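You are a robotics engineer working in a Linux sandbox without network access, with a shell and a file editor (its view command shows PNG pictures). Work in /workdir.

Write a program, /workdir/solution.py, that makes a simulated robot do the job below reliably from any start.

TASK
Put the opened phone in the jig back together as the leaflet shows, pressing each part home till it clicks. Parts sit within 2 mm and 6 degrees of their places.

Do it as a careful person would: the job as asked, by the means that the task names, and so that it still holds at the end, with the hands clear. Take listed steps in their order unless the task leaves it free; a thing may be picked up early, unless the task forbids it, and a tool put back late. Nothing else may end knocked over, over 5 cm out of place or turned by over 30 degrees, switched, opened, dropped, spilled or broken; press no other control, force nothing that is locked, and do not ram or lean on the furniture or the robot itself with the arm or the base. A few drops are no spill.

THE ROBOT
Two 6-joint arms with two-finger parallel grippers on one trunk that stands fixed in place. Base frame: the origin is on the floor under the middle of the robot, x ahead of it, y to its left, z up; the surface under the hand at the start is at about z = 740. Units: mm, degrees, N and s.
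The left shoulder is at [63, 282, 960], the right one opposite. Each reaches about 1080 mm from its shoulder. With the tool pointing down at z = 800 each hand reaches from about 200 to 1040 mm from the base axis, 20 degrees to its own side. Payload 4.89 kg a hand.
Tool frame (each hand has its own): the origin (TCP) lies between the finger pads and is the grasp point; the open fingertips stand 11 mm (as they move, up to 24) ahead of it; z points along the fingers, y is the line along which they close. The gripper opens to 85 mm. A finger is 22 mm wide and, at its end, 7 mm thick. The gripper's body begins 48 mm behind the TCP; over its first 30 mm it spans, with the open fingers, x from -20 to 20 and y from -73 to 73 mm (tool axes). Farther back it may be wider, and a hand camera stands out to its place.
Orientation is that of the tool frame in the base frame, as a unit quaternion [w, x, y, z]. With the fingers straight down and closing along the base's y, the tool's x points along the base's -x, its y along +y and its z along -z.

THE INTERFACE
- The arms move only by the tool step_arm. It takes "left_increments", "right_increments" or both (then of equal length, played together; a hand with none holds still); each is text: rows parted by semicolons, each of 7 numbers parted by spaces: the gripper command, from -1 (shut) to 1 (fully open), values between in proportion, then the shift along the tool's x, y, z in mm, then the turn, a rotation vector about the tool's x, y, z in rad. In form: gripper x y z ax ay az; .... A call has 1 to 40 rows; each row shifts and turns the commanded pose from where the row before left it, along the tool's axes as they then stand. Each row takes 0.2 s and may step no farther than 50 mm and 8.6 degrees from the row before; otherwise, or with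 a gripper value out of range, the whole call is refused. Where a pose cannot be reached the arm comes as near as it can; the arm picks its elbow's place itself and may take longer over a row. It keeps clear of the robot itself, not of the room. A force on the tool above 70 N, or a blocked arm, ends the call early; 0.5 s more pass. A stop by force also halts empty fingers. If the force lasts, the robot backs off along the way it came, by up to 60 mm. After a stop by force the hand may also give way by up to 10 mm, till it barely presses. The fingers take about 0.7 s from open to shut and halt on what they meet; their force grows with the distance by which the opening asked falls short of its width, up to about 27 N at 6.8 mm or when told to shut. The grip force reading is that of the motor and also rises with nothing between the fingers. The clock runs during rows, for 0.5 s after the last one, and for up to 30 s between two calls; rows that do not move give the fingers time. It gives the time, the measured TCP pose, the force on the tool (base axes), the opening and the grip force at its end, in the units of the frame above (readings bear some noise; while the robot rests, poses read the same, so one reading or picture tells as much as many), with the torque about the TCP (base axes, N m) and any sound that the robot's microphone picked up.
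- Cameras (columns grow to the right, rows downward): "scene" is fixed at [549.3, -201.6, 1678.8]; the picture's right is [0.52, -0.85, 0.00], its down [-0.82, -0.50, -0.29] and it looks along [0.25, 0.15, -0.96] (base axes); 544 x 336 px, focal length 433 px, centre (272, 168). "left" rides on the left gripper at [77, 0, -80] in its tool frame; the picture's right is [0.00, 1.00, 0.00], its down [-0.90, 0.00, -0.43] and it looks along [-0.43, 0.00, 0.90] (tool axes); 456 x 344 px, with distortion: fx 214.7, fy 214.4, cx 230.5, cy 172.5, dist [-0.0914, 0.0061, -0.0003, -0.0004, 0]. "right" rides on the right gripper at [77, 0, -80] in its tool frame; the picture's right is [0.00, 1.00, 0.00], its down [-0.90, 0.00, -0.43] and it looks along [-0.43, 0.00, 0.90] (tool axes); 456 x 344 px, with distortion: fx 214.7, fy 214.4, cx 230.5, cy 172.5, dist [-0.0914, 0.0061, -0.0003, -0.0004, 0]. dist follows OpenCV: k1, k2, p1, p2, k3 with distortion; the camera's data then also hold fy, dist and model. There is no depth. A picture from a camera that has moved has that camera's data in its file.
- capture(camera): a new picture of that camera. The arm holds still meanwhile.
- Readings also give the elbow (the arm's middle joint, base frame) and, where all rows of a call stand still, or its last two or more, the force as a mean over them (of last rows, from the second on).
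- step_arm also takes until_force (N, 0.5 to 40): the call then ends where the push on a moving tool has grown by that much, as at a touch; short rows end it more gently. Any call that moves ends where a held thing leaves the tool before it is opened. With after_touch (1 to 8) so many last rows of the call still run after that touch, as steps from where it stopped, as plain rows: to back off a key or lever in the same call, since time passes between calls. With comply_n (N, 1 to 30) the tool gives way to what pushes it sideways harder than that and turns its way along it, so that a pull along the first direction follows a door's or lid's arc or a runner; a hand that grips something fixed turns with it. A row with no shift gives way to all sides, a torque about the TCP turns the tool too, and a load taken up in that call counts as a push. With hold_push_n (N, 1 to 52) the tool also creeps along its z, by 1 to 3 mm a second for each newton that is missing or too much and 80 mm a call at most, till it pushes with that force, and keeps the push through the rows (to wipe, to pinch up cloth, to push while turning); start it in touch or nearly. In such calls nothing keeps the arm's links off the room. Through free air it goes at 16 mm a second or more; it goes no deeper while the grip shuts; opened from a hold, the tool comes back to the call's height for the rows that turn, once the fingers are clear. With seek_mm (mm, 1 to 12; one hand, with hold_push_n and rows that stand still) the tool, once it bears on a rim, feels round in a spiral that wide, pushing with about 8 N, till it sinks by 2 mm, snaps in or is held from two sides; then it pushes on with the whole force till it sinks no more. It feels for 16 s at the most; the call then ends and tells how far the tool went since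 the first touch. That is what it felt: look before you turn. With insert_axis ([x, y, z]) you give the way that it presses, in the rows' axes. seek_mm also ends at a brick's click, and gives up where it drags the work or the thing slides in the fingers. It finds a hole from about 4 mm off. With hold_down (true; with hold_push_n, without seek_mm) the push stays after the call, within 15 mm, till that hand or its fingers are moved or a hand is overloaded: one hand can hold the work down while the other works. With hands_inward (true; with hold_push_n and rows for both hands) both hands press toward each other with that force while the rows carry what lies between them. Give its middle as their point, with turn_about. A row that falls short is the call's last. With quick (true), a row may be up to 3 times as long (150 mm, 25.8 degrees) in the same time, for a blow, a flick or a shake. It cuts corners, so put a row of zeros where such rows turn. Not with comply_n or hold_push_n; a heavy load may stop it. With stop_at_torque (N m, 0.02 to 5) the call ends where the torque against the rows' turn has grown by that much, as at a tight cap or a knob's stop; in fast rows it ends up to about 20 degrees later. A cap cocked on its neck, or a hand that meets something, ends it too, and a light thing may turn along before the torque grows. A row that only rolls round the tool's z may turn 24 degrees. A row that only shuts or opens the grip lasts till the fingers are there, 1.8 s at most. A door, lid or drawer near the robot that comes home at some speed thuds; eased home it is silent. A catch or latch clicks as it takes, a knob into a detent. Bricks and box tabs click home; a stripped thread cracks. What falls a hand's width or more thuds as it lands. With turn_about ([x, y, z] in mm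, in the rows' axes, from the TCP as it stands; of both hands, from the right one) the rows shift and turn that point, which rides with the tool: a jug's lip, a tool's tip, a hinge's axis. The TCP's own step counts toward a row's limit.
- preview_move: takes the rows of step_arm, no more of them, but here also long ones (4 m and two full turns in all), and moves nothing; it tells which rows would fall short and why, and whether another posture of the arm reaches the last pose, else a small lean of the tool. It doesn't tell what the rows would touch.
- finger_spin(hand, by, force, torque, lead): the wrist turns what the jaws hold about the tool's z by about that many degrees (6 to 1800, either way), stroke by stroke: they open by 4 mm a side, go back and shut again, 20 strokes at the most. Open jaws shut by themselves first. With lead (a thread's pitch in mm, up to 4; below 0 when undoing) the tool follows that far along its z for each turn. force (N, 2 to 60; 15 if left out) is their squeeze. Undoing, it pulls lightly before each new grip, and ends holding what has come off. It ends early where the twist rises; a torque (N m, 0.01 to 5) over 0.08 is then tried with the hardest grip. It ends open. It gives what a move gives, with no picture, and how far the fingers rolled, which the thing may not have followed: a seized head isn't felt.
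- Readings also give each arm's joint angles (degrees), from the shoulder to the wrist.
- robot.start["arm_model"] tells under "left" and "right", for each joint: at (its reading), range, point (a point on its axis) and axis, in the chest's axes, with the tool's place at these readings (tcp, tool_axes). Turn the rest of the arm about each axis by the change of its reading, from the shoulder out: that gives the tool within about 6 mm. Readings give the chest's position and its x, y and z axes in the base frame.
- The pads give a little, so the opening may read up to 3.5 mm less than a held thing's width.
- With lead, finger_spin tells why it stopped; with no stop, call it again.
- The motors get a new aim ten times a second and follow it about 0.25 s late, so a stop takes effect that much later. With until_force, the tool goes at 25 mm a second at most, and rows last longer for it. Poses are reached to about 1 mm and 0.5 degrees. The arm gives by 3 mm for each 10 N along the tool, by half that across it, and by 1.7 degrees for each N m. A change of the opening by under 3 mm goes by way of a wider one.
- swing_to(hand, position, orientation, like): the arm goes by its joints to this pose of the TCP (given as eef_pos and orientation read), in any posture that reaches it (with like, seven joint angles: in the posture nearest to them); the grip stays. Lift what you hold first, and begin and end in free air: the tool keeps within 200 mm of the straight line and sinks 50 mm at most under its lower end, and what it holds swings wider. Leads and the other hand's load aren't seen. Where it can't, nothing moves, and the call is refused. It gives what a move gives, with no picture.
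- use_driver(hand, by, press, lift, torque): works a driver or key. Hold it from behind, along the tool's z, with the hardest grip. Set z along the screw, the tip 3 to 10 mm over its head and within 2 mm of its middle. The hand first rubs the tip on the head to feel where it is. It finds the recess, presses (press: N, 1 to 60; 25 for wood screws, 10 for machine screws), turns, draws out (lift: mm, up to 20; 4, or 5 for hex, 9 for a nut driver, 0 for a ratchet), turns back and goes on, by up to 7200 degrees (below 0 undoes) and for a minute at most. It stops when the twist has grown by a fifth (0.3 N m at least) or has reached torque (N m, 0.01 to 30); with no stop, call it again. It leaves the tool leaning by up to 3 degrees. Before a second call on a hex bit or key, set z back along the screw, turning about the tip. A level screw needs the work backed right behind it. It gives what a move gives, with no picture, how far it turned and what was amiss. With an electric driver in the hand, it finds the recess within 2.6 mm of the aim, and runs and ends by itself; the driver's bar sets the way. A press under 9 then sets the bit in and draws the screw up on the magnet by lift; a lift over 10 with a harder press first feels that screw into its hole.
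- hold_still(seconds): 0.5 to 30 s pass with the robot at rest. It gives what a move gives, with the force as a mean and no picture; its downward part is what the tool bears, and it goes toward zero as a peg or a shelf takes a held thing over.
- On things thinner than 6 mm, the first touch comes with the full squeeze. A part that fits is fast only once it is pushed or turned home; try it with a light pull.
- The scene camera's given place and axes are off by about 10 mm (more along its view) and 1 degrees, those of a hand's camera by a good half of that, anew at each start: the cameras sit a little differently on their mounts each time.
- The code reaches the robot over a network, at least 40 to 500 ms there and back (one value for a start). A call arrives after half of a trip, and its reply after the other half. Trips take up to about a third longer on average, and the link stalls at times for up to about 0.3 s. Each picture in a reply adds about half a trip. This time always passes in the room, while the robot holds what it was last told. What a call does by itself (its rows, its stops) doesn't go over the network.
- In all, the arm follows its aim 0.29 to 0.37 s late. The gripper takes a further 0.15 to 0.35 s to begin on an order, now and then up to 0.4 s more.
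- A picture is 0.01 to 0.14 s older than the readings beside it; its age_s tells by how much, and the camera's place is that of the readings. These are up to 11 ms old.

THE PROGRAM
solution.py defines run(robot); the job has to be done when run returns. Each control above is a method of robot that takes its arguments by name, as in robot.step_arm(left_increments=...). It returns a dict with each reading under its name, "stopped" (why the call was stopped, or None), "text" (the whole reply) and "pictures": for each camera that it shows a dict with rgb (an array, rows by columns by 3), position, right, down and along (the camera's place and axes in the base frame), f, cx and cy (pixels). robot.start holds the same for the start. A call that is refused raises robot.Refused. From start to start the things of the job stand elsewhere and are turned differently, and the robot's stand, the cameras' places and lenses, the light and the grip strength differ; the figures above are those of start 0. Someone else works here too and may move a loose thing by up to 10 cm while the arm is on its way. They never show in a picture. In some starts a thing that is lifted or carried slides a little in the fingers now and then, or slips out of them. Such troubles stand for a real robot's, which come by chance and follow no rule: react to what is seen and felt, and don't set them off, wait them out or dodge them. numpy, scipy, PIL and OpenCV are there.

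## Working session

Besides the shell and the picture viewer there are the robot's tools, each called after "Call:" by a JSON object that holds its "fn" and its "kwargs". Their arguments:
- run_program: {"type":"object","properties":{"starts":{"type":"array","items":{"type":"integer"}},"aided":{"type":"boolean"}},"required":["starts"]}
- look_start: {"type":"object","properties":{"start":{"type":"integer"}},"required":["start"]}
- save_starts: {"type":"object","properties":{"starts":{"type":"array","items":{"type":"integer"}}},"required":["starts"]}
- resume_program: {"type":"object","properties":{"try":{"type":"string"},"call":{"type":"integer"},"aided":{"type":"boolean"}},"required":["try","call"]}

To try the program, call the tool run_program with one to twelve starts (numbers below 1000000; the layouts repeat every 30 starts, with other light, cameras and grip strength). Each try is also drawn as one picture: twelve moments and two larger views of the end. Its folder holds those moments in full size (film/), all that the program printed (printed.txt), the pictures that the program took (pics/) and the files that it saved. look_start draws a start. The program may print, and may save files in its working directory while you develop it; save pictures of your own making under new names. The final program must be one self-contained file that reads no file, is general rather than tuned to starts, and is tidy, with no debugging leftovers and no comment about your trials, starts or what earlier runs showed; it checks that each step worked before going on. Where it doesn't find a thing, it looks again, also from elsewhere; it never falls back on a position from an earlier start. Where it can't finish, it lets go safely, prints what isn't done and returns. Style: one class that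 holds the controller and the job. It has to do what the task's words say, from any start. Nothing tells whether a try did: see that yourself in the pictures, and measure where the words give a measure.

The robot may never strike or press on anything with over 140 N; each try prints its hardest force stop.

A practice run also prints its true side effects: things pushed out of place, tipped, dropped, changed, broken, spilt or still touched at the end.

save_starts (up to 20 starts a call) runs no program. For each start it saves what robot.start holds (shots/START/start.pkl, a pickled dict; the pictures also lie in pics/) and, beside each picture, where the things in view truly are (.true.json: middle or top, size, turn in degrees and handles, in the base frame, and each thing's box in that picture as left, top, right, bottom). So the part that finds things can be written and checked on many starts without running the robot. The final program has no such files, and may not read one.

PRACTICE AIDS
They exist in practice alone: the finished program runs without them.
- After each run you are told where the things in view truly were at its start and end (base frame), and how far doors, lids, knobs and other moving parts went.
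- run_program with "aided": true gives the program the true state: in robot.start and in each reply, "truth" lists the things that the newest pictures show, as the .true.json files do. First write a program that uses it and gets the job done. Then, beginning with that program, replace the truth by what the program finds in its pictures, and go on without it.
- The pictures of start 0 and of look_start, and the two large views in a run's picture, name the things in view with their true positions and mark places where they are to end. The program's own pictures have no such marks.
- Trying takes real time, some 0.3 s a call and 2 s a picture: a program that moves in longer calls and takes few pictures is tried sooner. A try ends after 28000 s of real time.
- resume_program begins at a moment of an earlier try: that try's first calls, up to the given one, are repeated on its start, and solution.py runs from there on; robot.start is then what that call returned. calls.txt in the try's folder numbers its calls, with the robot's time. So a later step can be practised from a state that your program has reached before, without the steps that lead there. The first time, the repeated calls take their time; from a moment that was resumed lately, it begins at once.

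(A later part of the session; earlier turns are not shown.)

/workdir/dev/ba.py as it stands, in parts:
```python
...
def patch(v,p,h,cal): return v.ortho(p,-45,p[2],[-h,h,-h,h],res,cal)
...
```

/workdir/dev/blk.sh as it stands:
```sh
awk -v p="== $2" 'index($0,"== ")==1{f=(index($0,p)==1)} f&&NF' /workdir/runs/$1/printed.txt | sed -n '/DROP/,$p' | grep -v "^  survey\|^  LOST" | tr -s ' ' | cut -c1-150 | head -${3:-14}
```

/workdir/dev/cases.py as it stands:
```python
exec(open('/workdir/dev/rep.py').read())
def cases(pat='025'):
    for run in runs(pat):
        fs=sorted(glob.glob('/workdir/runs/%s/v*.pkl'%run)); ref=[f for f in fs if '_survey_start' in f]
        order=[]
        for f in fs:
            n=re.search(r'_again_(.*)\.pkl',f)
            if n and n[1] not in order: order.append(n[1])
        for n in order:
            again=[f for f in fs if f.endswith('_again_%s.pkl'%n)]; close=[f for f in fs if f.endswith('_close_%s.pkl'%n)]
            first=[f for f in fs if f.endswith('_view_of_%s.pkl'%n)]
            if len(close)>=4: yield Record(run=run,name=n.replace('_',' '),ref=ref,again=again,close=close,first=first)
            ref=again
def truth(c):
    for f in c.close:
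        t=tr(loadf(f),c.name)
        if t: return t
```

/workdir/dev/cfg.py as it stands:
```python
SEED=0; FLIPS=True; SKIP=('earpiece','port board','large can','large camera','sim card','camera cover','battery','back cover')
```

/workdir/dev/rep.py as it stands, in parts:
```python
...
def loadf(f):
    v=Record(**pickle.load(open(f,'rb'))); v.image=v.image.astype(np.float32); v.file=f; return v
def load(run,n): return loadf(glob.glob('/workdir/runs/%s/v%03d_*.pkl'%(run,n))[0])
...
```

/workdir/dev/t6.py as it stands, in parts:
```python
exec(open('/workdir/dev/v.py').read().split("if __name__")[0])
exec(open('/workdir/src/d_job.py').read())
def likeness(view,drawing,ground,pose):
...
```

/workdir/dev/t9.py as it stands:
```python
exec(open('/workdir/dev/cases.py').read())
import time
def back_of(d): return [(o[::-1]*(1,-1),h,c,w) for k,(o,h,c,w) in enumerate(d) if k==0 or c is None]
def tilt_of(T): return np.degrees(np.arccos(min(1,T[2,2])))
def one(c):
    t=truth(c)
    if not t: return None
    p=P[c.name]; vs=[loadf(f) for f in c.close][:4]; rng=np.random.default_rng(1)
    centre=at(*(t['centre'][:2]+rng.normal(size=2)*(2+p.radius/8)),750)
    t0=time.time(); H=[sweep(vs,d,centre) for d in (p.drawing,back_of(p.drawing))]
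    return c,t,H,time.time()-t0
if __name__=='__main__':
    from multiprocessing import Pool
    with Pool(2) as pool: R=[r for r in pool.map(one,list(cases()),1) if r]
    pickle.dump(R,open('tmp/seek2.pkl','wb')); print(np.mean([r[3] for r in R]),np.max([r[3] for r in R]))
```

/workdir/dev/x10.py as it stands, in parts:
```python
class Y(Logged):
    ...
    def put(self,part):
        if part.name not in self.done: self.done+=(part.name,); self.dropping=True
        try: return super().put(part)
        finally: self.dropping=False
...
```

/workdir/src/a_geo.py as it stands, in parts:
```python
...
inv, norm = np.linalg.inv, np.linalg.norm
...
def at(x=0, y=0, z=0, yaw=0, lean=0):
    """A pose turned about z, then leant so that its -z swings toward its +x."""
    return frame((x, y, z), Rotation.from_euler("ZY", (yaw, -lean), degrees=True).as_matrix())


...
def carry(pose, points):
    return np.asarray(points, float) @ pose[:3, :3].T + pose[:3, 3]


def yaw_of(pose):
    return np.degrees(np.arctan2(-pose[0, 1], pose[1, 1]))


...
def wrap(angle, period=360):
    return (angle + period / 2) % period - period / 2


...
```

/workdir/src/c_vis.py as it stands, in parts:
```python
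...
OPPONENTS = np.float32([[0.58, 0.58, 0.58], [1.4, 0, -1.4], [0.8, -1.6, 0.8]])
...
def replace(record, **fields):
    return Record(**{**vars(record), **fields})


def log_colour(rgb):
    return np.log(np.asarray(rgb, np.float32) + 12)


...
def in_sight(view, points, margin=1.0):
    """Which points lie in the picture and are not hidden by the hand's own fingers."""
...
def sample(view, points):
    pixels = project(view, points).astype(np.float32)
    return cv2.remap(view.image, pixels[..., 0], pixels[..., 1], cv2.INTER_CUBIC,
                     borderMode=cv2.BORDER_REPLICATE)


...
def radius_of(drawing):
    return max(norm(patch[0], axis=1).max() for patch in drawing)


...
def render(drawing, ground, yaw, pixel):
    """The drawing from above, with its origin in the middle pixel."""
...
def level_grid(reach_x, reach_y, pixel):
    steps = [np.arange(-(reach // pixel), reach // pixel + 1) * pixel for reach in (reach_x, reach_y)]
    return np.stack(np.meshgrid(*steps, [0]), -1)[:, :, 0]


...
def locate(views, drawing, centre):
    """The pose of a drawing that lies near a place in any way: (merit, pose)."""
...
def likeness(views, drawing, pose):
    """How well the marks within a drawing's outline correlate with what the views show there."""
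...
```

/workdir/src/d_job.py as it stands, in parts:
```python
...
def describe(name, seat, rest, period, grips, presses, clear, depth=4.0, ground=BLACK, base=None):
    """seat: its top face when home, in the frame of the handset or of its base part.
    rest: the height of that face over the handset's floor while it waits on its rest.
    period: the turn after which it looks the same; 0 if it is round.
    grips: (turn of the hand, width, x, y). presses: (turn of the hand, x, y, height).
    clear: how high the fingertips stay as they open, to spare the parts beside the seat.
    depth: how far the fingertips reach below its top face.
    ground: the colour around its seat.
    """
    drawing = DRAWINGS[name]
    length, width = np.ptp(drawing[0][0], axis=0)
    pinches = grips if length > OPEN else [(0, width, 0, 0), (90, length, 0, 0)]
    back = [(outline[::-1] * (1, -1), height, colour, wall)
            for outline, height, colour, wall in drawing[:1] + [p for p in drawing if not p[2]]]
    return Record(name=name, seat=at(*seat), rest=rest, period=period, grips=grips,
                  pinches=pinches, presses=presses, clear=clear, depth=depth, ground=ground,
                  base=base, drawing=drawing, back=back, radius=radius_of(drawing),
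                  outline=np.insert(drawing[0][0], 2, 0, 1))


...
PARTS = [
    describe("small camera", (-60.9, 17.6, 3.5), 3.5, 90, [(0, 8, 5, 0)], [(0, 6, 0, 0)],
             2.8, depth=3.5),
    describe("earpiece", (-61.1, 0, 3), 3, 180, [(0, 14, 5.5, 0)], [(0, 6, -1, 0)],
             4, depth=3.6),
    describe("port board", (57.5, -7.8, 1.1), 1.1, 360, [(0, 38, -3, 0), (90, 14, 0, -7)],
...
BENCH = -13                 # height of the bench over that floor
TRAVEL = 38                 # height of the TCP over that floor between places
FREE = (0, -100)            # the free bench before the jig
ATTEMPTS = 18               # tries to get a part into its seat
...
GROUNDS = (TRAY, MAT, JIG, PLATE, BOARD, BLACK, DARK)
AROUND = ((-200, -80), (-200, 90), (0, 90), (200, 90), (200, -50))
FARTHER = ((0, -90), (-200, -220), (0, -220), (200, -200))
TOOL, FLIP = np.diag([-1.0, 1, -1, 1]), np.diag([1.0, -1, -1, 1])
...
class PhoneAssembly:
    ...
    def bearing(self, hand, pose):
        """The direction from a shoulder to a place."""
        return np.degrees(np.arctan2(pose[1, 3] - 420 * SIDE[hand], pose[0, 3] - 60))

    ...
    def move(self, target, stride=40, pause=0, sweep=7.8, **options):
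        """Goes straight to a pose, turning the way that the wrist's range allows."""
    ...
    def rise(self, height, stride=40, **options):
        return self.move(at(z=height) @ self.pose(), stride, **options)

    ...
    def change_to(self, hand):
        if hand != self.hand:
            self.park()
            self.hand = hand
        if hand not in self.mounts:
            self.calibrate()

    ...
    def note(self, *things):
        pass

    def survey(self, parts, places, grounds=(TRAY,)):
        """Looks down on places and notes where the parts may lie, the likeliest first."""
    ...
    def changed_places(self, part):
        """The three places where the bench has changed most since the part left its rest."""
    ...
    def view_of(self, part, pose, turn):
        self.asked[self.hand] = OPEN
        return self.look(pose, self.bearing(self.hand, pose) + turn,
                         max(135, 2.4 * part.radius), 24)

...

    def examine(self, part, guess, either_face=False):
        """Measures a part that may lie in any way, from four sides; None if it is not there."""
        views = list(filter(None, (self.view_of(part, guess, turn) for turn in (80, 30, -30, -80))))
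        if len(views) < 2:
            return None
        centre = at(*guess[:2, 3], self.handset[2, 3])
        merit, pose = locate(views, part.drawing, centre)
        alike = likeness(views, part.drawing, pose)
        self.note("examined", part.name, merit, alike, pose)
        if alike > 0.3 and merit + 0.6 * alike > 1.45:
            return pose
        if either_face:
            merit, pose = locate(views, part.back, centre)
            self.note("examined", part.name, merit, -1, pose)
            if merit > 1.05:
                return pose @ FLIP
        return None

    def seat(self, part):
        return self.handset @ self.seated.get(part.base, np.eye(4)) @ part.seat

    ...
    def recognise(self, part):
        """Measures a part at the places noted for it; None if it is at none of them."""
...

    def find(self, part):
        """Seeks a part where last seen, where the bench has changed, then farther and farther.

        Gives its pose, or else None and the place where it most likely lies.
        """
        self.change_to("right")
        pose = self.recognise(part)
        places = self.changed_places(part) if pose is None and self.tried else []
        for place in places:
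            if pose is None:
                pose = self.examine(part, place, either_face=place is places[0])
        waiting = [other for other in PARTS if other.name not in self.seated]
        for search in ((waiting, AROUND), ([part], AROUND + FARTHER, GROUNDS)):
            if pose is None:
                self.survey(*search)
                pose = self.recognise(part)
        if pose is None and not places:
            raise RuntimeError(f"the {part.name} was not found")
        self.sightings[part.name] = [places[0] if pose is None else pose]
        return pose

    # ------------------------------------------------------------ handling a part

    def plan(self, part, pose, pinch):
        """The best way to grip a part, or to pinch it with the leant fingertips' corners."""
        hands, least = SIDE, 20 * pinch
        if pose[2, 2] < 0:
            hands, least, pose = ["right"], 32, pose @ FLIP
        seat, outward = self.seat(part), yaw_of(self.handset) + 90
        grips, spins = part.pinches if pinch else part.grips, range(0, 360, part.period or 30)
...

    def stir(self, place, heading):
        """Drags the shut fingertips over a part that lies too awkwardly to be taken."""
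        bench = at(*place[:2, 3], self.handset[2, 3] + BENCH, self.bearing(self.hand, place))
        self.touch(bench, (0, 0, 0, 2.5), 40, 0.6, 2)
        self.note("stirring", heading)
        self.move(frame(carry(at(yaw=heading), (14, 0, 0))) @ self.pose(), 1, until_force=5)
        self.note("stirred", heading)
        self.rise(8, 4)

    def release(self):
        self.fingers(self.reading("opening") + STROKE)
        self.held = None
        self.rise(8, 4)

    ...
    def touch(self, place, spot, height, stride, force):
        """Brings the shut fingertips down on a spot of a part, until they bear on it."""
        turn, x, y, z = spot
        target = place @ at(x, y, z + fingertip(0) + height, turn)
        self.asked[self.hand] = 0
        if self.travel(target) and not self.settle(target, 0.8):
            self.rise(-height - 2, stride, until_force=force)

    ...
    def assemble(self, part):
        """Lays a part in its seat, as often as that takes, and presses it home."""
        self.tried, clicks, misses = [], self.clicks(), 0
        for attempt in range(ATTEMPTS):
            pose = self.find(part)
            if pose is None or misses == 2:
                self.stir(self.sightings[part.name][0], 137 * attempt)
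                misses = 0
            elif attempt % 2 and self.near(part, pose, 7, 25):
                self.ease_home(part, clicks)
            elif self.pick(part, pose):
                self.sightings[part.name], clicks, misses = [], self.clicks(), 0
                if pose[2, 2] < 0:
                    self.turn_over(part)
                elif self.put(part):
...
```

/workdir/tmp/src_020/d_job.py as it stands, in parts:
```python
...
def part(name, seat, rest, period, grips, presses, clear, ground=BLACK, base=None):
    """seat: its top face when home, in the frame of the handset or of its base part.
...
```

Call:
{"fn": "run_program", "kwargs": {"starts": [1,2,3], "aided": true}}

```text
start 1: the program ran to its end; ended at 4528 s after 2032 calls; force stops 0; side effects: none; picture: runs/027_start1/film.png
truly, at the start (base frame, mm): earpiece middle [620.0, 113.0, 755.0], turned -28.0 degrees; small camera middle [642.0, 162.0, 755.0], turned -28.0 degrees; green port board middle [899.0, -220.0, 755.0], turned -44.0 degrees; blue main board middle [517.0, 57.0, 754.0], turned 62.0 degrees; large shield can middle [564.0, -5.0, 753.0], turned -28.0 degrees; small shield can middle [591.0, 51.0, 753.0], turned -28.0 degrees; large camera middle [594.0, 196.0, 755.0], turned -28.0 degrees; sim card middle [958.0, -163.0, 753.0], turned -44.0 degrees; grey camera cover middle [558.0, 140.0, 752.0], turned -28.0 degrees; black loudspeaker middle [856.0, -178.0, 753.0], turned -44.0 degrees; orange-tipped battery middle [819.0, -259.0, 756.0], turned 136.0 degrees; teal back cover middle [847.0, 16.0, 758.0], turned -44.0 degrees; blue parts rest middle [567.0, 97.0, 746.0], turned -28.0 degrees; open handset middle [742.0, -50.0, 754.0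], turned -45.0 degrees; phone leaflet middle [988.0, 137.0, 873.0], turned -48.0 degrees; blue parts rest middle [879.0, -198.0, 746.0], turned -44.0 degrees
truly, at the end (base frame, mm): earpiece middle [620.0, 113.0, 755.0], turned -27.0 degrees; small camera middle [712.0, 6.0, 755.0], turned 133.0 degrees; green port board middle [899.0, -220.0, 755.0], turned -44.0 degrees; blue main board middle [739.0, -45.0, 754.0], turned -45.0 degrees; large shield can middle [564.0, -4.0, 753.0], turned -27.0 degrees; small shield can middle [698.0, -30.0, 755.0], turned 136.0 degrees; large camera middle [800.0, -73.0, 757.0], turned -134.0 degrees; sim card middle [958.0, -163.0, 753.0], turned -44.0 degrees; grey camera cover middle [558.0, 141.0, 752.0], turned -27.0 degrees; black loudspeaker middle [784.0, -90.0, 758.0], turned -44.0 degrees; orange-tipped battery middle [819.0, -259.0, 756.0], turned 136.0 degrees; teal back cover middle [847.0, 16.0, 758.0], turned -44.0 degrees





















































































































































































































































































































































































































































































































































































































































































































































































































































































































































































































































































































































































































































































































































































































































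










































































































































































































































































































































































































































































































































































































































































































































































































































































































































































































































































































































end

start 2: the program ran to its end; ended at 2506 s after 1058 calls; force stops 0; side effects: none; picture: runs/027_start2/film.png
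truly, at the start (base frame, mm): earpiece middle [615.0, 88.0, 755.0], turned -67.0 degrees; small camera middle [663.0, 113.0, 755.0], turned -67.0 degrees; green port board middle [943.0, -195.0, 755.0], turned -42.0 degrees; blue main board middle [501.0, 111.0, 754.0], turned 23.0 degrees; large shield can middle [497.0, 33.0, 753.0], turned -67.0 degrees; small shield can middle [553.0, 59.0, 753.0], turned -67.0 degrees; large camera middle [648.0, 169.0, 755.0], turned -67.0 degrees; sim card middle [1000.0, -135.0, 753.0], turned -42.0 degrees; grey camera cover middle [585.0, 149.0, 752.0], turned -67.0 degrees; black loudspeaker middle [899.0, -154.0, 753.0], turned -42.0 degrees; orange-tipped battery middle [866.0, -236.0, 756.0], turned 138.0 degrees; teal back cover middle [855.0, 4.0, 758.0], turned -52.0 degrees; blue parts rest middle [565.0, 110.0, 746.0], turned -67.0 degrees; open handset middle [742.0, -50.0, 754.0], turned -45.0 degrees; blue parts rest middle [922.0, -173.0, 746.0], turned -42.0 degrees; charger board middle [967.0, -313.0, 757.0], turned -45.0 degrees
truly, at the end (base frame, mm): 

































































































































































































































































































































































































































































































































































































































































































































































































































































































































































































































































































































































































































































































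






























































































































































































































































































































































































































































































































































































































































































































































































































































































































































































































































































































































































































































































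end

start 3: the program ran to its end; ended at 3552 s after 1362 calls; force stops 0; side effects: none; picture: runs/027_start3/film.png
truly, at the start (base frame, mm): earpiece middle [640.0, 119.0, 755.0], turned -38.0 degrees; small camera middle [669.0, 164.0, 755.0], turned -38.0 degrees; green port board middle [907.0, -208.0, 755.0], turned -32.0 degrees; blue main board middle [528.0, 83.0, 754.0], turned 52.0 degrees; large shield can middle [563.0, 14.0, 753.0], turned -38.0 degrees; small shield can middle [599.0, 64.0, 753.0], turned -38.0 degrees; large camera middle [629.0, 206.0, 755.0], turned -38.0 degrees; sim card middle [952.0, -140.0, 753.0], turned -32.0 degrees; grey camera cover middle [583.0, 158.0, 752.0], turned -38.0 degrees; black loudspeaker middle [856.0, -176.0, 753.0], turned -32.0 degrees; orange-tipped battery middle [837.0, -263.0, 756.0], turned 148.0 degrees; teal back cover middle [789.0, 63.0, 758.0], turned -38.0 degrees; blue parts rest middle [585.0, 114.0, 746.0], turned -38.0 degrees; blue parts rest middle [789.0, 63.0, 749.0], turned -38.0 degrees; phone leaflet middle [981.0, 127.0, 873.0], turned -45.0 degrees; blue parts rest middle [882.0, -191.0, 746.0], turned -32.0 degrees
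truly, at the end (base frame, mm): earpiece middle [640.0, 119.0, 755.0], turned -38.0 degrees; small camera middle [712.0, 6.0, 755.0], turned 135.0 degrees; green port board middle [907.0, -208.0, 755.0], turned -32.0 degrees; blue main board middle [739.0, -45.0, 754.0], turned -45.0 degrees; large shield can middle [563.0, 14.0, 753.0], turned -38.0 degrees; small shield can middle [696.0, -79.0, 741.0], turned -137.0 degrees; large camera middle [629.0, 206.0, 755.0], turned -38.0 degrees; sim card middle [952.0, -140.0, 753.0], turned -32.0 degrees; grey camera cover middle [583.0, 158.0, 752.0], turned -38.0 degrees; black loudspeaker middle [783.0, -90.0, 757.0], turned -45.0 degrees; orange-tipped battery middle [837.0, -263.0, 756.0], turned 148.0 degrees; teal back cover middle [789.0, 63.0, 758.0], turned -38.0 degrees




















































































































































































































































































































































































































































































































































































































































































































































































































































































































































































































































































































































































































































































































































































































































































































































































































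











































































































































































































































































































































































































































































































































































































































































































































































































































































































































































end
```

```bash
cd /workdir; python3 dev/sum3.py 027; grep -h "turned" runs/027*/printed.txt | head -8
```

```text
small camera
  1  Gturnedc(t0 z-13)EG>i*Pi ok
  2  Gturnedc(t90 z-13)edee/ee/eeeSTIR(t0 z-13)EG>5i*Pi ok
  3  Gturnedc(t90 z-13)edee/ee/eeeSTIRecedee/ee/eeeSTIRecedee/ee/eeeSTIReceDGturnedc(t0 z-13)EG>i*Pi ok
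coin motor
  1  GSTOPPEDx(173,77,1 t90 z-8)ecedee/eESTOPPEDG>90iESiESiESieEGxEiESiEPSiEPSiESESTOPPEDGxeceDSTIRESTOPPEDGx(?)(t90 z-8)ecEiESiESiEPSiEPSESTOPPEDGx(?)(t90 z-8)ESTIR FAIL home
  2  Gturnedc(t90 z-15)edee/EGx(?)ec(t90 z-15)edee/eEGSTOPPEDx(?)ESTIREBxEGx(-14,-78,-147 t90 z-15)ESTIREGx(?)EGxESTIR FAIL home
  3  Gturnedc(t0 z-13)EG>i*Pi ok
main board
  1  Gturnedc(t179 z-13)eDGthudSTOPPEDceDGturnedc(t0 z-13)EG>i*Pi ok
  2  Gturnedc(t179 z-13)eDGturnedc(t0 z-13)EBx(12,-76,168 t0 z-13)EG>i*Pi ok
  3  Gturnedc(t179 z-13)eDGturnedc(t0 z-13)EBx(9,-79,-176 t0 z-13)EBxESTIREG>i*Pi ok
small can
  1  Gturnedc(t180 z-13)eDGturnedc(t90 z-13)edee/eee/eeeSTIRecedee/eee/eeeSTIRecedee/eee/eeeSTIRecedee/eee/eeeSTIR(t0 z-13)EG>i*Pi ok
  2  Gturnedc(t180 z-13)eDBx(-11,-96,-36 t180 z-13)eceDBxeceDSTIReceDSTOPPEDGx(-6,-91,-36 t180 z-13)eceDGx(?)eceDSTIReceDBxeceDBxeceDSTIR FAIL home
  3  Gturnedc(t180 z-13)eDGSTOPPEDceDBx(-18,-43,-114 t180 z-3)eceDBxeceDSTIReceDGx(-15,-45,-114 t180 z-3)eceDBxeceDSTIReceDSTOPPEDGx(-13,-50,-99 t116 z-13)ecedee/eee/eeeSTIR FAIL home
loudspeaker
  1  Gturnedc(t180 z-13)eDGturnedceDGx(-32,-76,-41 t180 z-13)eceDSTOPPEDGx(-24,-76,-50 t180 z-13)eceDSTIReceDGturnedceDGturnedc(t0 z-13)edee/EG>iPPPSiPPPSiPPPSiPPPS(t2 z2)EG>iPPPSiPPPSiPPPSiPPPSEiPPPSiPPPSiPPPSiPPPS FAIL home
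  2  Gturnedc(t180 z-13)eDGturnedc(t2 z-13)EG>i*Pi ok
  3  Gturnedc(t180 z-13)eDGturnedc(t90 z-13)edee/ee/eeeSTIR(t0 z-13)EG>i*Pi ok
5 of 15
  turned small camera [ -0.16 -99.12  10.93 -38.85] f [-0.1, 0.2, 0.1] [-5.6, 51.5, 0.0, 96.3, 116.3, 21.6, 56.5]
  turned main board [  0.54 -99.26  53.13 -39.18] f [1.0, -0.2, 0.8] [-5.7, 46.8, 0.0, 97.2, 112.8, 21.4, 57.1]
  turned main board [ -0.45 -98.41  14.43 -38.81] f [-0.3, 0.8, 0.0] [-5.6, 51.2, 0.0, 96.3, 115.5, 21.4, 56.2]
  turned small can [  0.76 -99.47  11.13 -38.62] f [0.5, 0.3, 0.5] [-5.7, 51.6, 0.0, 96.0, 115.1, 21.6, 55.6]
  turned small can [ -0.66 -98.76  11.83 -38.47] f [-0.4, -0.2, 0.0] [-5.6, 51.5, 0.0, 96.0, 115.0, 21.4, 55.5]
  turned loudspeaker [ -1.58 -94.88  15.53 -38.71] f [0.2, -0.5, -1.1] [-5.3, 51.4, 0.0, 95.8, 115.3, 21.1, 56.4]
  turned loudspeaker [ -1.15 -99.54  12.93 -38.9 ] f [0.1, 0.3, -0.4] [-5.6, 51.3, 0.0, 96.6, 116.3, 21.4, 56.4]
  turned loudspeaker [   0.62 -100.6    12.63  -38.83] f [0.0, 0.4, -0.3] [-5.8, 51.2, 0.0, 96.8, 116.7, 21.6, 56.6]
```

```bash
cd /workdir && sh dev/blk.sh 027_start2 "small can" 48 | grep -v changed; echo; sh dev/blk.sh 027_start3 "small camera" 60 | grep -i "stir\|changed"| head -20; echo; sh dev/blk.sh 027_start1 "coin" 22
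```

```text
 DROP flip
 gripped right 11.0 yaw 113 lean 32 [0.5 0.26 0.06] op 11.1 16.4 true [-0.53 0.09 1.69] tilt 6 z [-1. 2.]
 turned small can [ -0.28 -100.33 11.78 -38.73] f [0.3, -0.8, -0.4] [-5.7, 51.5, 0.0, 96.2, 114.8, 21.4, 55.4]
 examined m0.81 L-0.06 tilt 17 [-10.23 -94.86 -12.8 143.52] true [ -0.4 1.1 -179.76] tilt 180 z [-13. -11.]
 examined m1.07 L-1.00 tilt 16 [-10.24 -94.85 -12.73 143.85] true [ -0.42 1.14 -179.79] tilt 180 z [-13. -11.]
 blocked small can [3.67 0.1 6.47]
 MISSED at [ -11.87 -104.31 23.48 144.12] 17.3 0.1
 true [-10.68 -96.18 -35.92] tilt 180 z [-13. -11.]
 examined m0.92 L-0.10 tilt 6 [ -9.86 -95.1 -13.01 -35.28] true [-0.01 -1.27 -0.43] tilt 180 z [-13. -11.]
 examined m0.90 L-0.09 tilt 18 [-10.25 -94.98 -12.83 145.01] true [ -0.45 1. -178.81] tilt 180 z [-13. -11.]
 examined m1.19 L-1.00 tilt 18 [-10.22 -95. -12.82 144.97] true [ -0.4 1. -178.9] tilt 180 z [-13. -11.]
 blocked small can [4.06 0.33 6.32]
 MISSED at [ -14.49 -103.25 23.38 144.8 ] 17.1 0.0
 true [-10.68 -96.18 -35.92] tilt 180 z [-13. -11.]
 examined m0.86 L-0.10 tilt 14 [ -9.93 -95.13 -13.17 142.1 ] true [ -0.25 1.12 -176.42] tilt 180 z [-13. -11.]
 examined m0.83 L-0.05 tilt 14 [-10.02 -95.1 -12.38 -35.02] true [ 0.08 -1.19 -0.62] tilt 180 z [-13. -11.]
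 examined m1.11 L-1.00 tilt 16 [-10.05 -95.06 -12.45 -35.29] true [ 0.14 -1.17 -0.18] tilt 180 z [-13. -11.]
 stirring 411 [-10.12 -94.2 12.98 71.79] f [-0.3, -0.2, 0.9] 
 stirred 411 [-11.56 -79.49 13.68 71.79] f [0.4, -0.1, -0.1] 
 examined m0.85 L-0.02 tilt 13 [-10.5 -94.94 -12.56 144.79] true [ -0.62 1.02 -179.52] tilt 180 z [-13. -11.]
 examined m0.85 L-0.04 tilt 7 [ -9.54 -95.16 -12.94 142.12] true [ 0.18 1.47 -177.71] tilt 180 z [-13. -11.]
 examined m1.14 L-1.00 tilt 25 [-10.41 -95.11 -11.59 138.63] true [ -0.24 1.05 -172.54] tilt 180 z [-13. -11.]
 STOPPED stopped in row 5 (right hand): the held thing left the tool; the commanded pose is now the measured one
 gripped right 11.0 yaw 93 lean 40 [2.53 0.92 2.54] op 21.8 0.0 true [-0.73 6.87 7.82] tilt 180 z [-13. -11.]
 MISSED at [-15.64 -94.49 21.88 138.27] 6.0 0.0
 true [ -6.45 -90.51 -35.92] tilt 180 z [-13. -11.]
 examined m0.85 L-0.10 tilt 17 [ -5.41 -89.75 -12.31 142.85] true [ 0.3 1.18 -176.41] tilt 180 z [-13. -11.]
 examined m0.79 L-0.05 tilt 21 [ -6.38 -89.86 -10.83 141.98] true [ 0.04 0.85 -174.11] tilt 180 z [-13. -11.]
 examined m1.10 L-1.00 tilt 20 [ -6.32 -89.85 -10.88 141.71] true [ 0.05 0.85 -174.3 ] tilt 180 z [-13. -11.]
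 gripped right 11.0 yaw 97 lean 32 [1.96 0.5 2.41] op 7.3 0.0 true -
 MISSED at [-13.52 -91.94 20.78 141.69] 7.3 0.0
 true -
 examined m0.82 L-0.16 tilt 11 [ -5.19 -87.94 -12.44 -35.58] true -

 changed 2.04 [-40.5 -79.5 -10. ]
 changed 1.77 [-39. -88.5 4. ]
 changed 0.76 [-54. 81. -3.]
 stirring 137 [-40.5 -80.66 18.77 74.85] f [-0.5, 0.2, 0.6] 
 stirred 137 [-55.49 -81.09 18.47 74.96] f [-0.8, 0.2, 0.7] 
 changed 2.01 [-42. -79.5 -10. ]
 changed 1.78 [-37.5 -87. 4. ]
 changed 0.79 [-63. 69. -3.]
 stirring 274 [-41.63 -80.8 18.77 75.21] f [1.4, 0.1, 0.7] 
 stirred 274 [-31.73 -88. 18.57 75.21] f [-0.6, 0.4, 2.8] 
 changed 1.99 [-34.5 -90. -10. ]
 changed 1.30 [-27. -94.5 4. ]
 changed 0.79 [-360. 66. 4.]
 stirring 411 [-33.14 -90.69 18.67 74.01] f [0.1, 0.4, 0.3] 
 stirred 411 [-35.56 -75.7 18.67 74.01] f [-0.9, 0.6, 0.1] 
 changed 1.99 [-34.5 -90. -10. ]
 changed 1.29 [-30. -97.5 4. ]
 changed 0.86 [-33. -81. 4.]
 changed 1.99 [-22.5 -84. -10. ]
 changed 1.26 [-18. -91.5 4. ]

 DROP flip
 gripped right 10.0 yaw 45 lean 32 [ 0.01 -0.06 0.64] op 9.6 18.9 true [ 0.57 0.17 93.2 ] tilt 4 z [0. 4.]
 STOPPED stopped in row 3 (right hand): the held thing left the tool; the commanded pose is now the measured one
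 MISSED at [170.1 66.78 29.63 89.75] 5.7 0.0
 true [173.27 76.62 1.1 ] tilt 90 z [-8. 3.]
 examined m0.66 L0.40 tilt 4 [173.58 78.85 -8.27 61.09] true [ -1.84 -0.58 -59.94] tilt 90 z [-8. 3.]
 changed 1.23 [-16.5 96. -10. ]
 changed 1.16 [-43.5 -45. 4. ]
 changed 1.05 [ -6. 79.5 -10. ]
 examined m0.30 L0.25 tilt 12 [-25.67 89.77 9.07 45.41] true [ 130.36 -151.12 -43.72] tilt 90 z [-8. 3.]
 examined m0.58 L-1.00 tilt 11 [-25.52 89.84 9.61 85.23] true [ 4.42 -197.99 -84.23] tilt 90 z [-8. 3.]
 examined m0.65 L-0.37 tilt 8 [-43.61 -40.43 2.49 44.99] true -
 examined m0.24 L0.01 tilt 1 [-11.4 87.33 11.9 109.1 ] true [ -70.21 -170.8 -108.01] tilt 90 z [-8. 3.]
 examined m0.70 L0.34 tilt 25 [174.17 74.43 1.58 42.83] true [ 2.77 2.58 -38.09] tilt 90 z [-8. 3.]
 examined m1.21 L0.70 tilt 11 [-278.92 67.86 1.08 102.11] true -
 STOPPED stopped in row 4 (right hand): the held thing left the tool; the commanded pose is now the measured one
 gripped right 10.0 yaw 28 lean 20 [1.06 0.07 1.03] op 11.2 18.7 true -
 over [-0.4 0.78 10.16 0. ] low 10.9 op 10.9/17.8 true [116.76 54.51 1.1 ] tilt 90 z [-8. 3.]
 releasing [0.52 0. 3.56 0. ] low 4.3 op 10.9/18.6 f [0.0, -0.4, 1.2]
 inspected m0.24 q0.29 [ 3.94 -0.91 -0. ] true [116.37 55.32 1.1 ] tilt 90 z [-8. 3.]
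 examined m1.18 L0.60 tilt 0 [53.05 20.14 5.26 45.18] true [124.8 -45.4 -44.08] tilt 90 z [-8. 3.]
 sliding [-5.08 -4.22] low 5.3 op 0.0/20.2 f [-0.3, 0.2, 0.6]
```

```bash
cd /workdir && ls runs/027_start2/film | head -20; python3 - <<'E'
exec(open('/workdir/dev/t9.py').read().split("def one")[0])
def tint(views,drawing,pose):
    pixel = max(0.4, radius_of(drawing) / 40)
    wanted = render(drawing, drawing[0][2], 0, pixel)
    body = render([(*patch[:2], patch[2] and (255,) * 3) for patch in drawing], (0,) * 3, 0, pixel)
    grid = carry(pose, level_grid(*(np.array(wanted.shape[1::-1]) / 2 * pixel), pixel))
    inner = cv2.erode(body[..., 0], None, iterations=3) > 250
    seen=np.vstack([(log_colour(sample(v,grid).clip(0))-log_colour(wanted))[inner&in_sight(v,grid,3)] for v in views])
    return seen.mean(0)@OPPONENTS.T
R=pickle.load(open('tmp/loc0.pkl','rb'))
for name in P:
    print('%-12s'%name,*['[%s%.1f %.2f]'%('t ' if t['tilt']>45 else '',d[0],norm(d[1:])) for c,t,n,H,like,dt in R if n==name for d in [tint([loadf(f) for f in c.close][:4],P[name].drawing,H[t['tilt']>90][1])]])
for a,b in (('coin motor','large camera'),('large camera','coin motor'),('small camera','coin motor'),('small camera','large camera')):
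    print(a,b,*['[%.1f %.2f]'%(d[0],norm(d[1:])) for c,t,n,H,like,dt in R if n==b and t['tilt']<45 for d in [tint([loadf(f) for f in c.close][:4],P[a].drawing,H[0][1])]])
E
```

```text
00_0s.png
01_64s.png
02_112s.png
03_220s.png
04_349s.png
05_546s.png
06_816s.png
07_1016s.png
08_1257s.png
09_1639s.png
10_2049s.png
11_2506s.png
small camera [0.1 0.03] [0.1 0.13] [-0.2 0.10] [-0.2 0.08] [-0.1 0.04] [-0.2 0.12] [-0.6 0.11] [0.2 0.08] [-0.2 0.08]
earpiece     [0.3 0.13] [0.3 0.02] [-0.1 0.02] [0.2 0.08] [0.2 0.04] [t 0.4 0.23] [0.3 0.18]
port board   [-0.1 0.08] [-0.2 0.21] [-0.2 0.12] [-0.5 0.10] [-0.3 0.09] [-0.4 0.05] [-0.6 0.20] [-0.1 0.14] [-0.5 0.20]
coin motor   [-0.0 0.45] [t 1.2 0.94] [t 0.7 0.78] [-0.5 0.25] [t 0.3 0.41] [t 0.7 0.96] [-0.5 0.49]
main board   [-0.0 0.14] [0.3 0.38] [-0.2 0.09] [-0.5 0.01] [-0.3 0.14] [-0.5 0.06] [-0.6 0.23] [-0.0 0.16] [-0.4 0.25]
small can    [-0.1 0.07] [t -0.4 0.15] [-0.3 0.04] [-0.7 0.08] [t -0.4 0.06] [t -0.5 0.04] [-0.6 0.16] [t -0.5 0.17] [t -1.3 1.40]
large can    [0.1 0.07] [-0.2 0.03] [-0.3 0.06] [-0.4 0.06] [-0.8 0.22] [-0.7 0.15] [-0.5 0.17]
large camera [0.1 0.04] [0.0 0.14] [-0.2 0.09] [-0.2 0.07] [-0.3 0.10] [-0.6 0.11] [t 0.1 1.66] [t 0.7 0.28]
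sim card     [0.1 0.11] [0.1 0.16] [-0.2 0.02] [-0.3 0.03] [-0.2 0.07] [-0.3 0.05] [-0.7 0.16] [-0.0 0.16] [-0.3 0.22]
camera cover [0.0 0.10] [-0.1 0.21] [-0.3 0.03] [-0.3 0.02] [-0.2 0.09] [-0.4 0.03] [-0.6 0.17] [0.1 0.15] [-0.4 0.18]
loudspeaker  [t -0.5 0.03] [t -0.7 0.14] [-0.3 0.04] [t -0.9 0.08] [-0.1 0.07] [-0.4 0.02] [-0.5 0.18] [t -0.4 0.08] [-0.2 0.17]
battery      [0.1 0.07] [0.0 0.15] [-0.1 0.05] [-0.2 0.07] [-0.1 0.05] [-0.2 0.03] [-0.6 0.15] [0.0 0.10] [-0.2 0.15]
back cover   [0.1 0.11] [0.1 0.22] [-0.2 0.04] [-0.2 0.09] [-0.0 0.22] [-0.3 0.25] [0.2 0.18] [-0.3 0.21]
coin motor large camera [0.1 0.69] [-0.1 0.54] [-0.2 0.76] [-0.2 0.59] [-0.4 0.80] [-0.6 0.60]
large camera coin motor [-0.0 1.02] [-0.6 0.91] [-0.5 1.09]
small camera coin motor [-0.0 0.97] [-0.5 0.75] [-0.5 1.00]
small camera large camera [0.2 0.18] [0.1 0.02] [-0.1 0.23] [-0.0 0.08] [-0.3 0.29] [-0.5 0.09]
```

View /workdir/runs/027_start2/film.png

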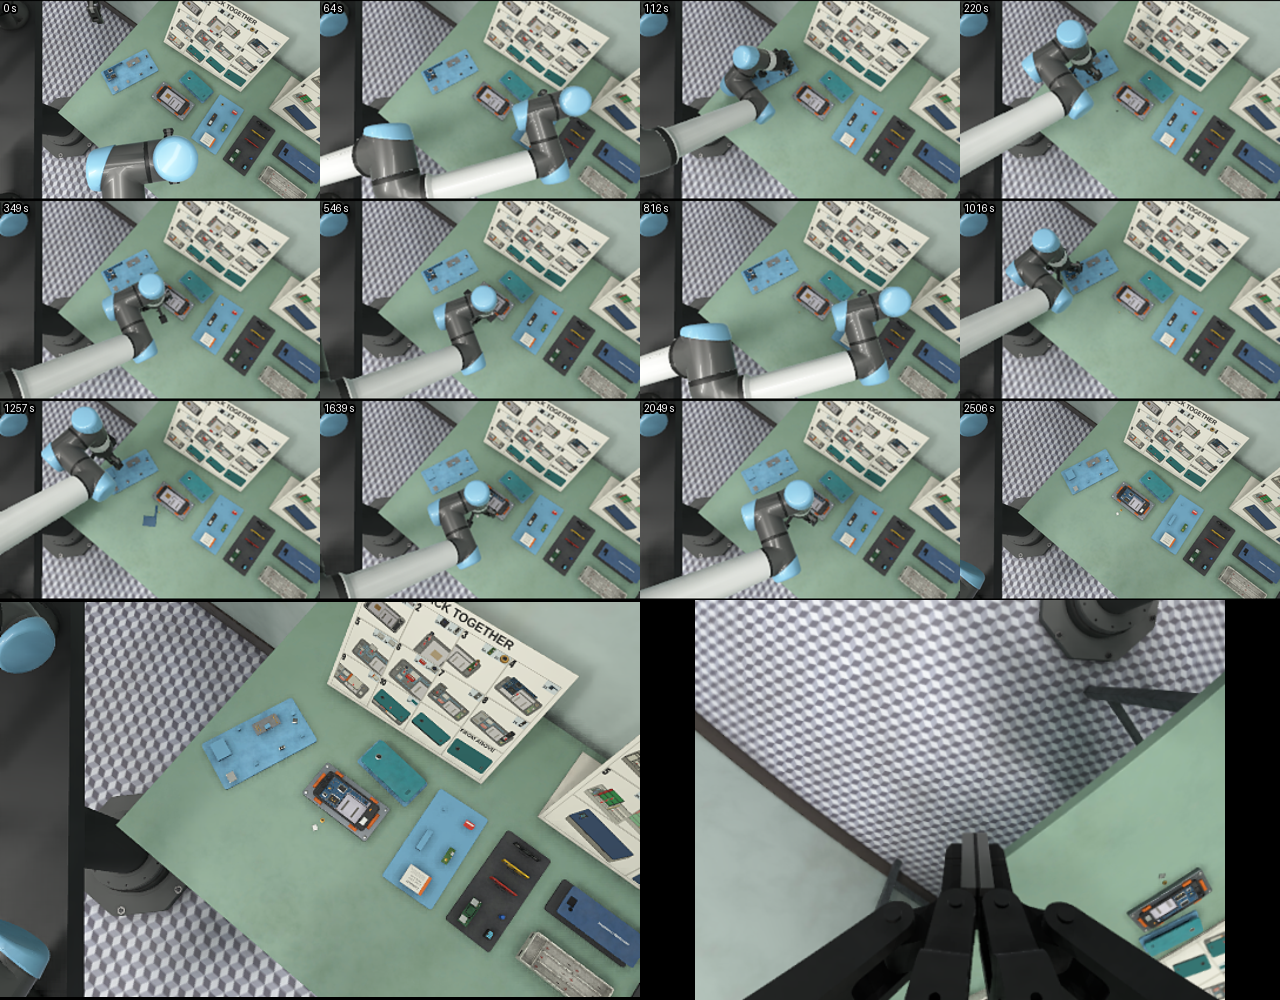

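```bash
cd /workdir && cat > dev/ed.py <<'E'
import sys
class Ed:
    def __init__(s,f): s.f='/workdir/'+f; s.t=open(s.f).read()
    def sub(s,a,b):
        assert s.t.count(a)==1,(s.t.count(a),a); s.t=s.t.replace(a,b)
    def between(s,a,b,new):
        i=s.t.index(a); j=s.t.index(b,i); s.t=s.t[:i]+new+s.t[j:]
    def save(s): open(s.f,'w').write(s.t)
E
python3 - <<'E'
exec(open('/workdir/dev/ed.py').read()); e=Ed('src/d_job.py')
e.sub('FREE = (0, -100)   ','FREE = (10, -135)  ')
e.between('    def examine(','    def seat(','''    def examine(self, part, guess, either_face=False):
        """Measures a part that may lie in any way, from four sides; None if it is not there."""
        views = list(filter(None, (self.view_of(part, guess, turn) for turn in (80, 30, -30, -80))))
        others = [seen[0] for name, seen in self.sightings.items() if seen and name != part.name]
        for drawing in (part.drawing, part.back)[:(1 + either_face) * (len(views) > 1)]:
            merit, pose = locate(views, drawing, at(*guess[:2, 3], self.handset[2, 3]))
            alike = likeness(views, part.drawing, pose)
            self.note("examined", part.name, merit, alike if drawing is part.drawing else -1, pose)
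            if any(norm((pose - other)[:3, 3]) < 3 for other in others):
                continue
            lowest = self.handset[2, 3] + BENCH + part.thickness
            if pose[2, 3] < lowest + 1:
                pose = at(*pose[:2, 3], lowest, yaw_of(pose))
            if drawing is part.back and merit > 1.05:
                return pose @ FLIP
            if alike > 0.3 and merit + 0.6 * alike > 1.45:
                return pose
        return None

''')
e.sub('outline=np.insert(drawing[0][0], 2, 0, 1))','outline=np.insert(drawing[0][0], 2, 0, 1), thickness=drawing[0][3])')
e.between('    def find(','    # ------------------------------------------------------------ handling','''    def find(self, part):
        """Seeks a part where last seen, where the bench has changed, then farther and farther.

        Notes the place where it most likely lies, and gives its pose if it was made out.
        """
        self.change_to("right")
        places, pose = self.sightings[part.name][:1], self.recognise(part)
        if pose is None and self.tried:
            places = self.changed_places(part)
            for place in places:
                pose = self.examine(part, place, place is places[0]) if pose is None else pose
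        waiting = [other for other in PARTS if other.name not in self.seated]
        for search in ((waiting, AROUND), ([part], AROUND + FARTHER, GROUNDS)):
            if pose is None:
                self.survey(*search)
                pose = self.recognise(part)
        if pose is None and not places:
            raise RuntimeError(f"the {part.name} was not found")
        if pose is None and not self.tried:
            pose = self.examine(part, places[0], either_face=True)
        self.sightings[part.name] = [places[0] if pose is None else pose]
        return pose

''')
e.between('    def stir(','    def release(','''    def stir(self, part, attempt):
        """Feels for the top of a part that lies too awkwardly to be taken, and nudges it aside."""
        place = self.sightings[part.name][0]
        yaw = self.bearing(self.hand, place) + wrap(70 * attempt, 180)
        self.touch(at(*place[:2, 3], self.handset[2, 3] + BENCH, yaw), (0, 0, 0, 2.5), 40, 0.6, 1.5)
        top, aside = self.pose(), (8 + min(part.radius, 12)) * (-1) ** attempt
        self.note("stirring", attempt)
        self.rise(5)
        self.move(top @ at(0, aside, 5), 5, until_force=3)
        self.rise(-6.5, 0.5, until_force=1.5)
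        self.move(self.pose() @ at(0, -1.4 * aside), 1.5, until_force=5)
        self.note("stirred", attempt)
        self.rise(8, 4)

''')
e.sub('self.stir(self.sightings[part.name][0], 137 * attempt)','self.stir(part, attempt)')
e.save()
e=Ed('dev/x10.py')
e.sub("if part.name not in self.done: self.done+=(part.name,); self.dropping=True","if part.name not in self.done and part.name in DROPS: self.done+=(part.name,); self.dropping=True")
e.save()
E
echo "SEED=0; FLIPS=False; SKIP=(); DROPS=('port board','main board','camera cover','loudspeaker','battery','back cover')" > dev/cfg.py; sh dev/build.sh dev/hooks.py dev/x10.py dev/cfg.py; python3 -c "import solution"
```

```text
(no output)
```

Call:
{"fn": "run_program", "kwargs": {"starts": [4,5,6,7,8,9,10,11,12,13,14,15], "aided": true}}

```text
start 4: the program ran to its end; ended at 1806 s after 1041 calls; force stops 0; side effects: none; picture: runs/028_start4/film.png
truly, at the start (base frame, mm): earpiece middle [650.0, 111.0, 755.0], turned -60.0 degrees; green port board middle [942.0, -193.0, 755.0], turned -53.0 degrees; blue main board middle [533.0, 119.0, 754.0], turned 30.0 degrees; large shield can middle [540.0, 42.0, 753.0], turned -60.0 degrees; small shield can middle [592.0, 75.0, 753.0], turned -60.0 degrees; large camera middle [672.0, 196.0, 755.0], turned -60.0 degrees; sim card middle [1009.0, -145.0, 753.0], turned -53.0 degrees; grey camera cover middle [612.0, 168.0, 752.0], turned -60.0 degrees; black loudspeaker middle [906.0, -145.0, 753.0], turned -53.0 degrees; orange-tipped battery middle [857.0, -218.0, 756.0], turned 127.0 degrees; teal back cover middle [830.0, 51.0, 758.0], turned -41.0 degrees; blue parts rest middle [597.0, 126.0, 746.0], turned -60.0 degrees;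 open handset middle [742.0, -50.0, 754.0], turned -45.0 degrees; blue parts rest middle [830.0, 51.0, 749.0], turned -41.0 degrees
truly, at the end (base frame, mm): earpiece middle [700.0, -6.0, 755.0], turned -45.0 degrees; green port board middle [897.0, -166.0, 747.0], turned -55.0 degrees; blue main board middle [739.0, -46.0, 754.0], turned -45.0 degrees; large shield can middle [738.0, -22.0, 755.0], turned -44.0 degrees; small shield can middle [698.0, -31.0, 755.0], turned -44.0 degrees; large camera middle [711.0, -18.0, 756.0], turned -135.0 degrees; sim card middle [717.0, -44.0, 755.0], turned -44.0 degrees; grey camera cover middle [706.0, -13.0, 757.0], turned -45.0 degrees; black loudspeaker middle [784.0, -91.0, 757.0], turned -45.0 degrees; orange-tipped battery middle [752.0, -69.0, 756.0], turned -45.0 degrees; teal back cover middle [743.0, -50.0, 758.0], turned -45.0 degrees
















































































































































































































































































































































































































































































































































































































































































































































































































































































































































































































































































































































































































































































































































































































































































































































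















































































































































































































































































































































































































































































































































































































































































































































































































































































































































































































































end

start 5: the program ran to its end; ended at 1436 s after 905 calls; force stops 0; side effects: none; picture: runs/028_start5/film.png
truly, at the start (base frame, mm): earpiece middle [597.0, 72.0, 755.0], turned -29.0 degrees; green port board middle [901.0, -211.0, 755.0], turned -49.0 degrees; blue main board middle [493.0, 19.0, 754.0], turned 61.0 degrees; large shield can middle [538.0, -44.0, 753.0], turned -29.0 degrees; small shield can middle [566.0, 12.0, 753.0], turned -29.0 degrees; large camera middle [573.0, 156.0, 755.0], turned -29.0 degrees; sim card middle [964.0, -159.0, 753.0], turned -49.0 degrees; grey camera cover middle [536.0, 101.0, 752.0], turned -29.0 degrees; black loudspeaker middle [861.0, -165.0, 753.0], turned -49.0 degrees; orange-tipped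 battery middle [818.0, -242.0, 756.0], turned 131.0 degrees; teal back cover middle [858.0, 39.0, 758.0], turned -43.0 degrees; blue parts rest middle [544.0, 58.0, 746.0], turned -29.0 degrees; phone leaflet middle [945.0, 188.0, 873.0], turned -43.0 degrees; blue parts rest middle [882.0, -187.0, 746.0], turned -49.0 degrees; open handset middle [742.0, -50.0, 754.0], turned -45.0 degrees; charger board middle [967.0, -313.0, 757.0], turned -45.0 degrees
truly, at the end (base frame, mm): green port board middle [778.0, -96.0, 755.0], turned -45.0 degrees; blue main board middle [738.0, -46.0, 754.0], turned -46.0 degrees; sim card middle [716.0, -44.0, 755.0], turned -46.0 degrees; grey camera cover middle [706.0, -13.0, 757.0], turned -46.0 degrees; black loudspeaker middle [784.0, -90.0, 757.0], turned -46.0 degrees; orange-tipped battery middle [751.0, -69.0, 756.0], turned -45.0 degrees; teal back cover middle [743.0, -49.0, 758.0], turned -45.0 degrees















































































































































































































































































































































































































































































































































































































































































































































































































































































































































































































































































































































































































































































































































































































































































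
















































































































































































































































































































































































































































































































































































































































































































































































































































































































































































































































































































end

start 6: the program ran to its end; ended at 8283 s after 3994 calls; force stops 0; side effects: none; picture: runs/028_start6/film.png
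truly, at the start (base frame, mm): earpiece middle [654.0, 117.0, 755.0], turned -43.0 degrees; green port board middle [874.0, -212.0, 755.0], turned -46.0 degrees; blue main board middle [540.0, 91.0, 754.0], turned 47.0 degrees; large shield can middle [569.0, 19.0, 753.0], turned -43.0 degrees; small shield can middle [610.0, 66.0, 753.0], turned -43.0 degrees; large camera middle [651.0, 205.0, 755.0], turned -43.0 degrees; sim card middle [934.0, -156.0, 753.0], turned -46.0 degrees; grey camera cover middle [602.0, 160.0, 752.0], turned -43.0 degrees; black loudspeaker middle [832.0, -169.0, 753.0], turned -46.0 degrees; orange-tipped battery middle [793.0, -248.0, 756.0], turned 134.0 degrees; teal back cover middle [815.0, 35.0, 758.0], turned -42.0 degrees; blue parts rest middle [599.0, 116.0, 746.0], turned -43.0 degrees; blue parts rest middle [815.0, 35.0, 749.0], turned -42.0 degrees; phone leaflet middle [966.0, 140.0, 873.0], turned -47.0 degrees; open handset middle [742.0, -50.0, 754.0], turned -45.0 degrees
truly, at the end (base frame, mm): earpiece middle [699.0, -7.0, 755.0], turned -45.0 degrees; green port board middle [777.0, -96.0, 755.0], turned -44.0 degrees; blue main board middle [738.0, -46.0, 754.0], turned -45.0 degrees; large shield can middle [551.0, -6.0, 755.0], turned -46.0 degrees; small shield can middle [614.0, -68.0, 741.0], turned 66.0 degrees; large camera middle [710.0, -18.0, 756.0], turned -135.0 degrees; sim card middle [715.0, -44.0, 755.0], turned -44.0 degrees; grey camera cover middle [705.0, -13.0, 757.0], turned -45.0 degrees; black loudspeaker middle [783.0, -91.0, 757.0], turned -46.0 degrees; orange-tipped battery middle [751.0, -69.0, 756.0], turned -45.0 degrees; teal back cover middle [776.0, -22.0, 754.0],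 turned -46.0 degrees











































































































































































































































































































































































































































































































































































































































































































































































































































































































































































































































































































































































































































































































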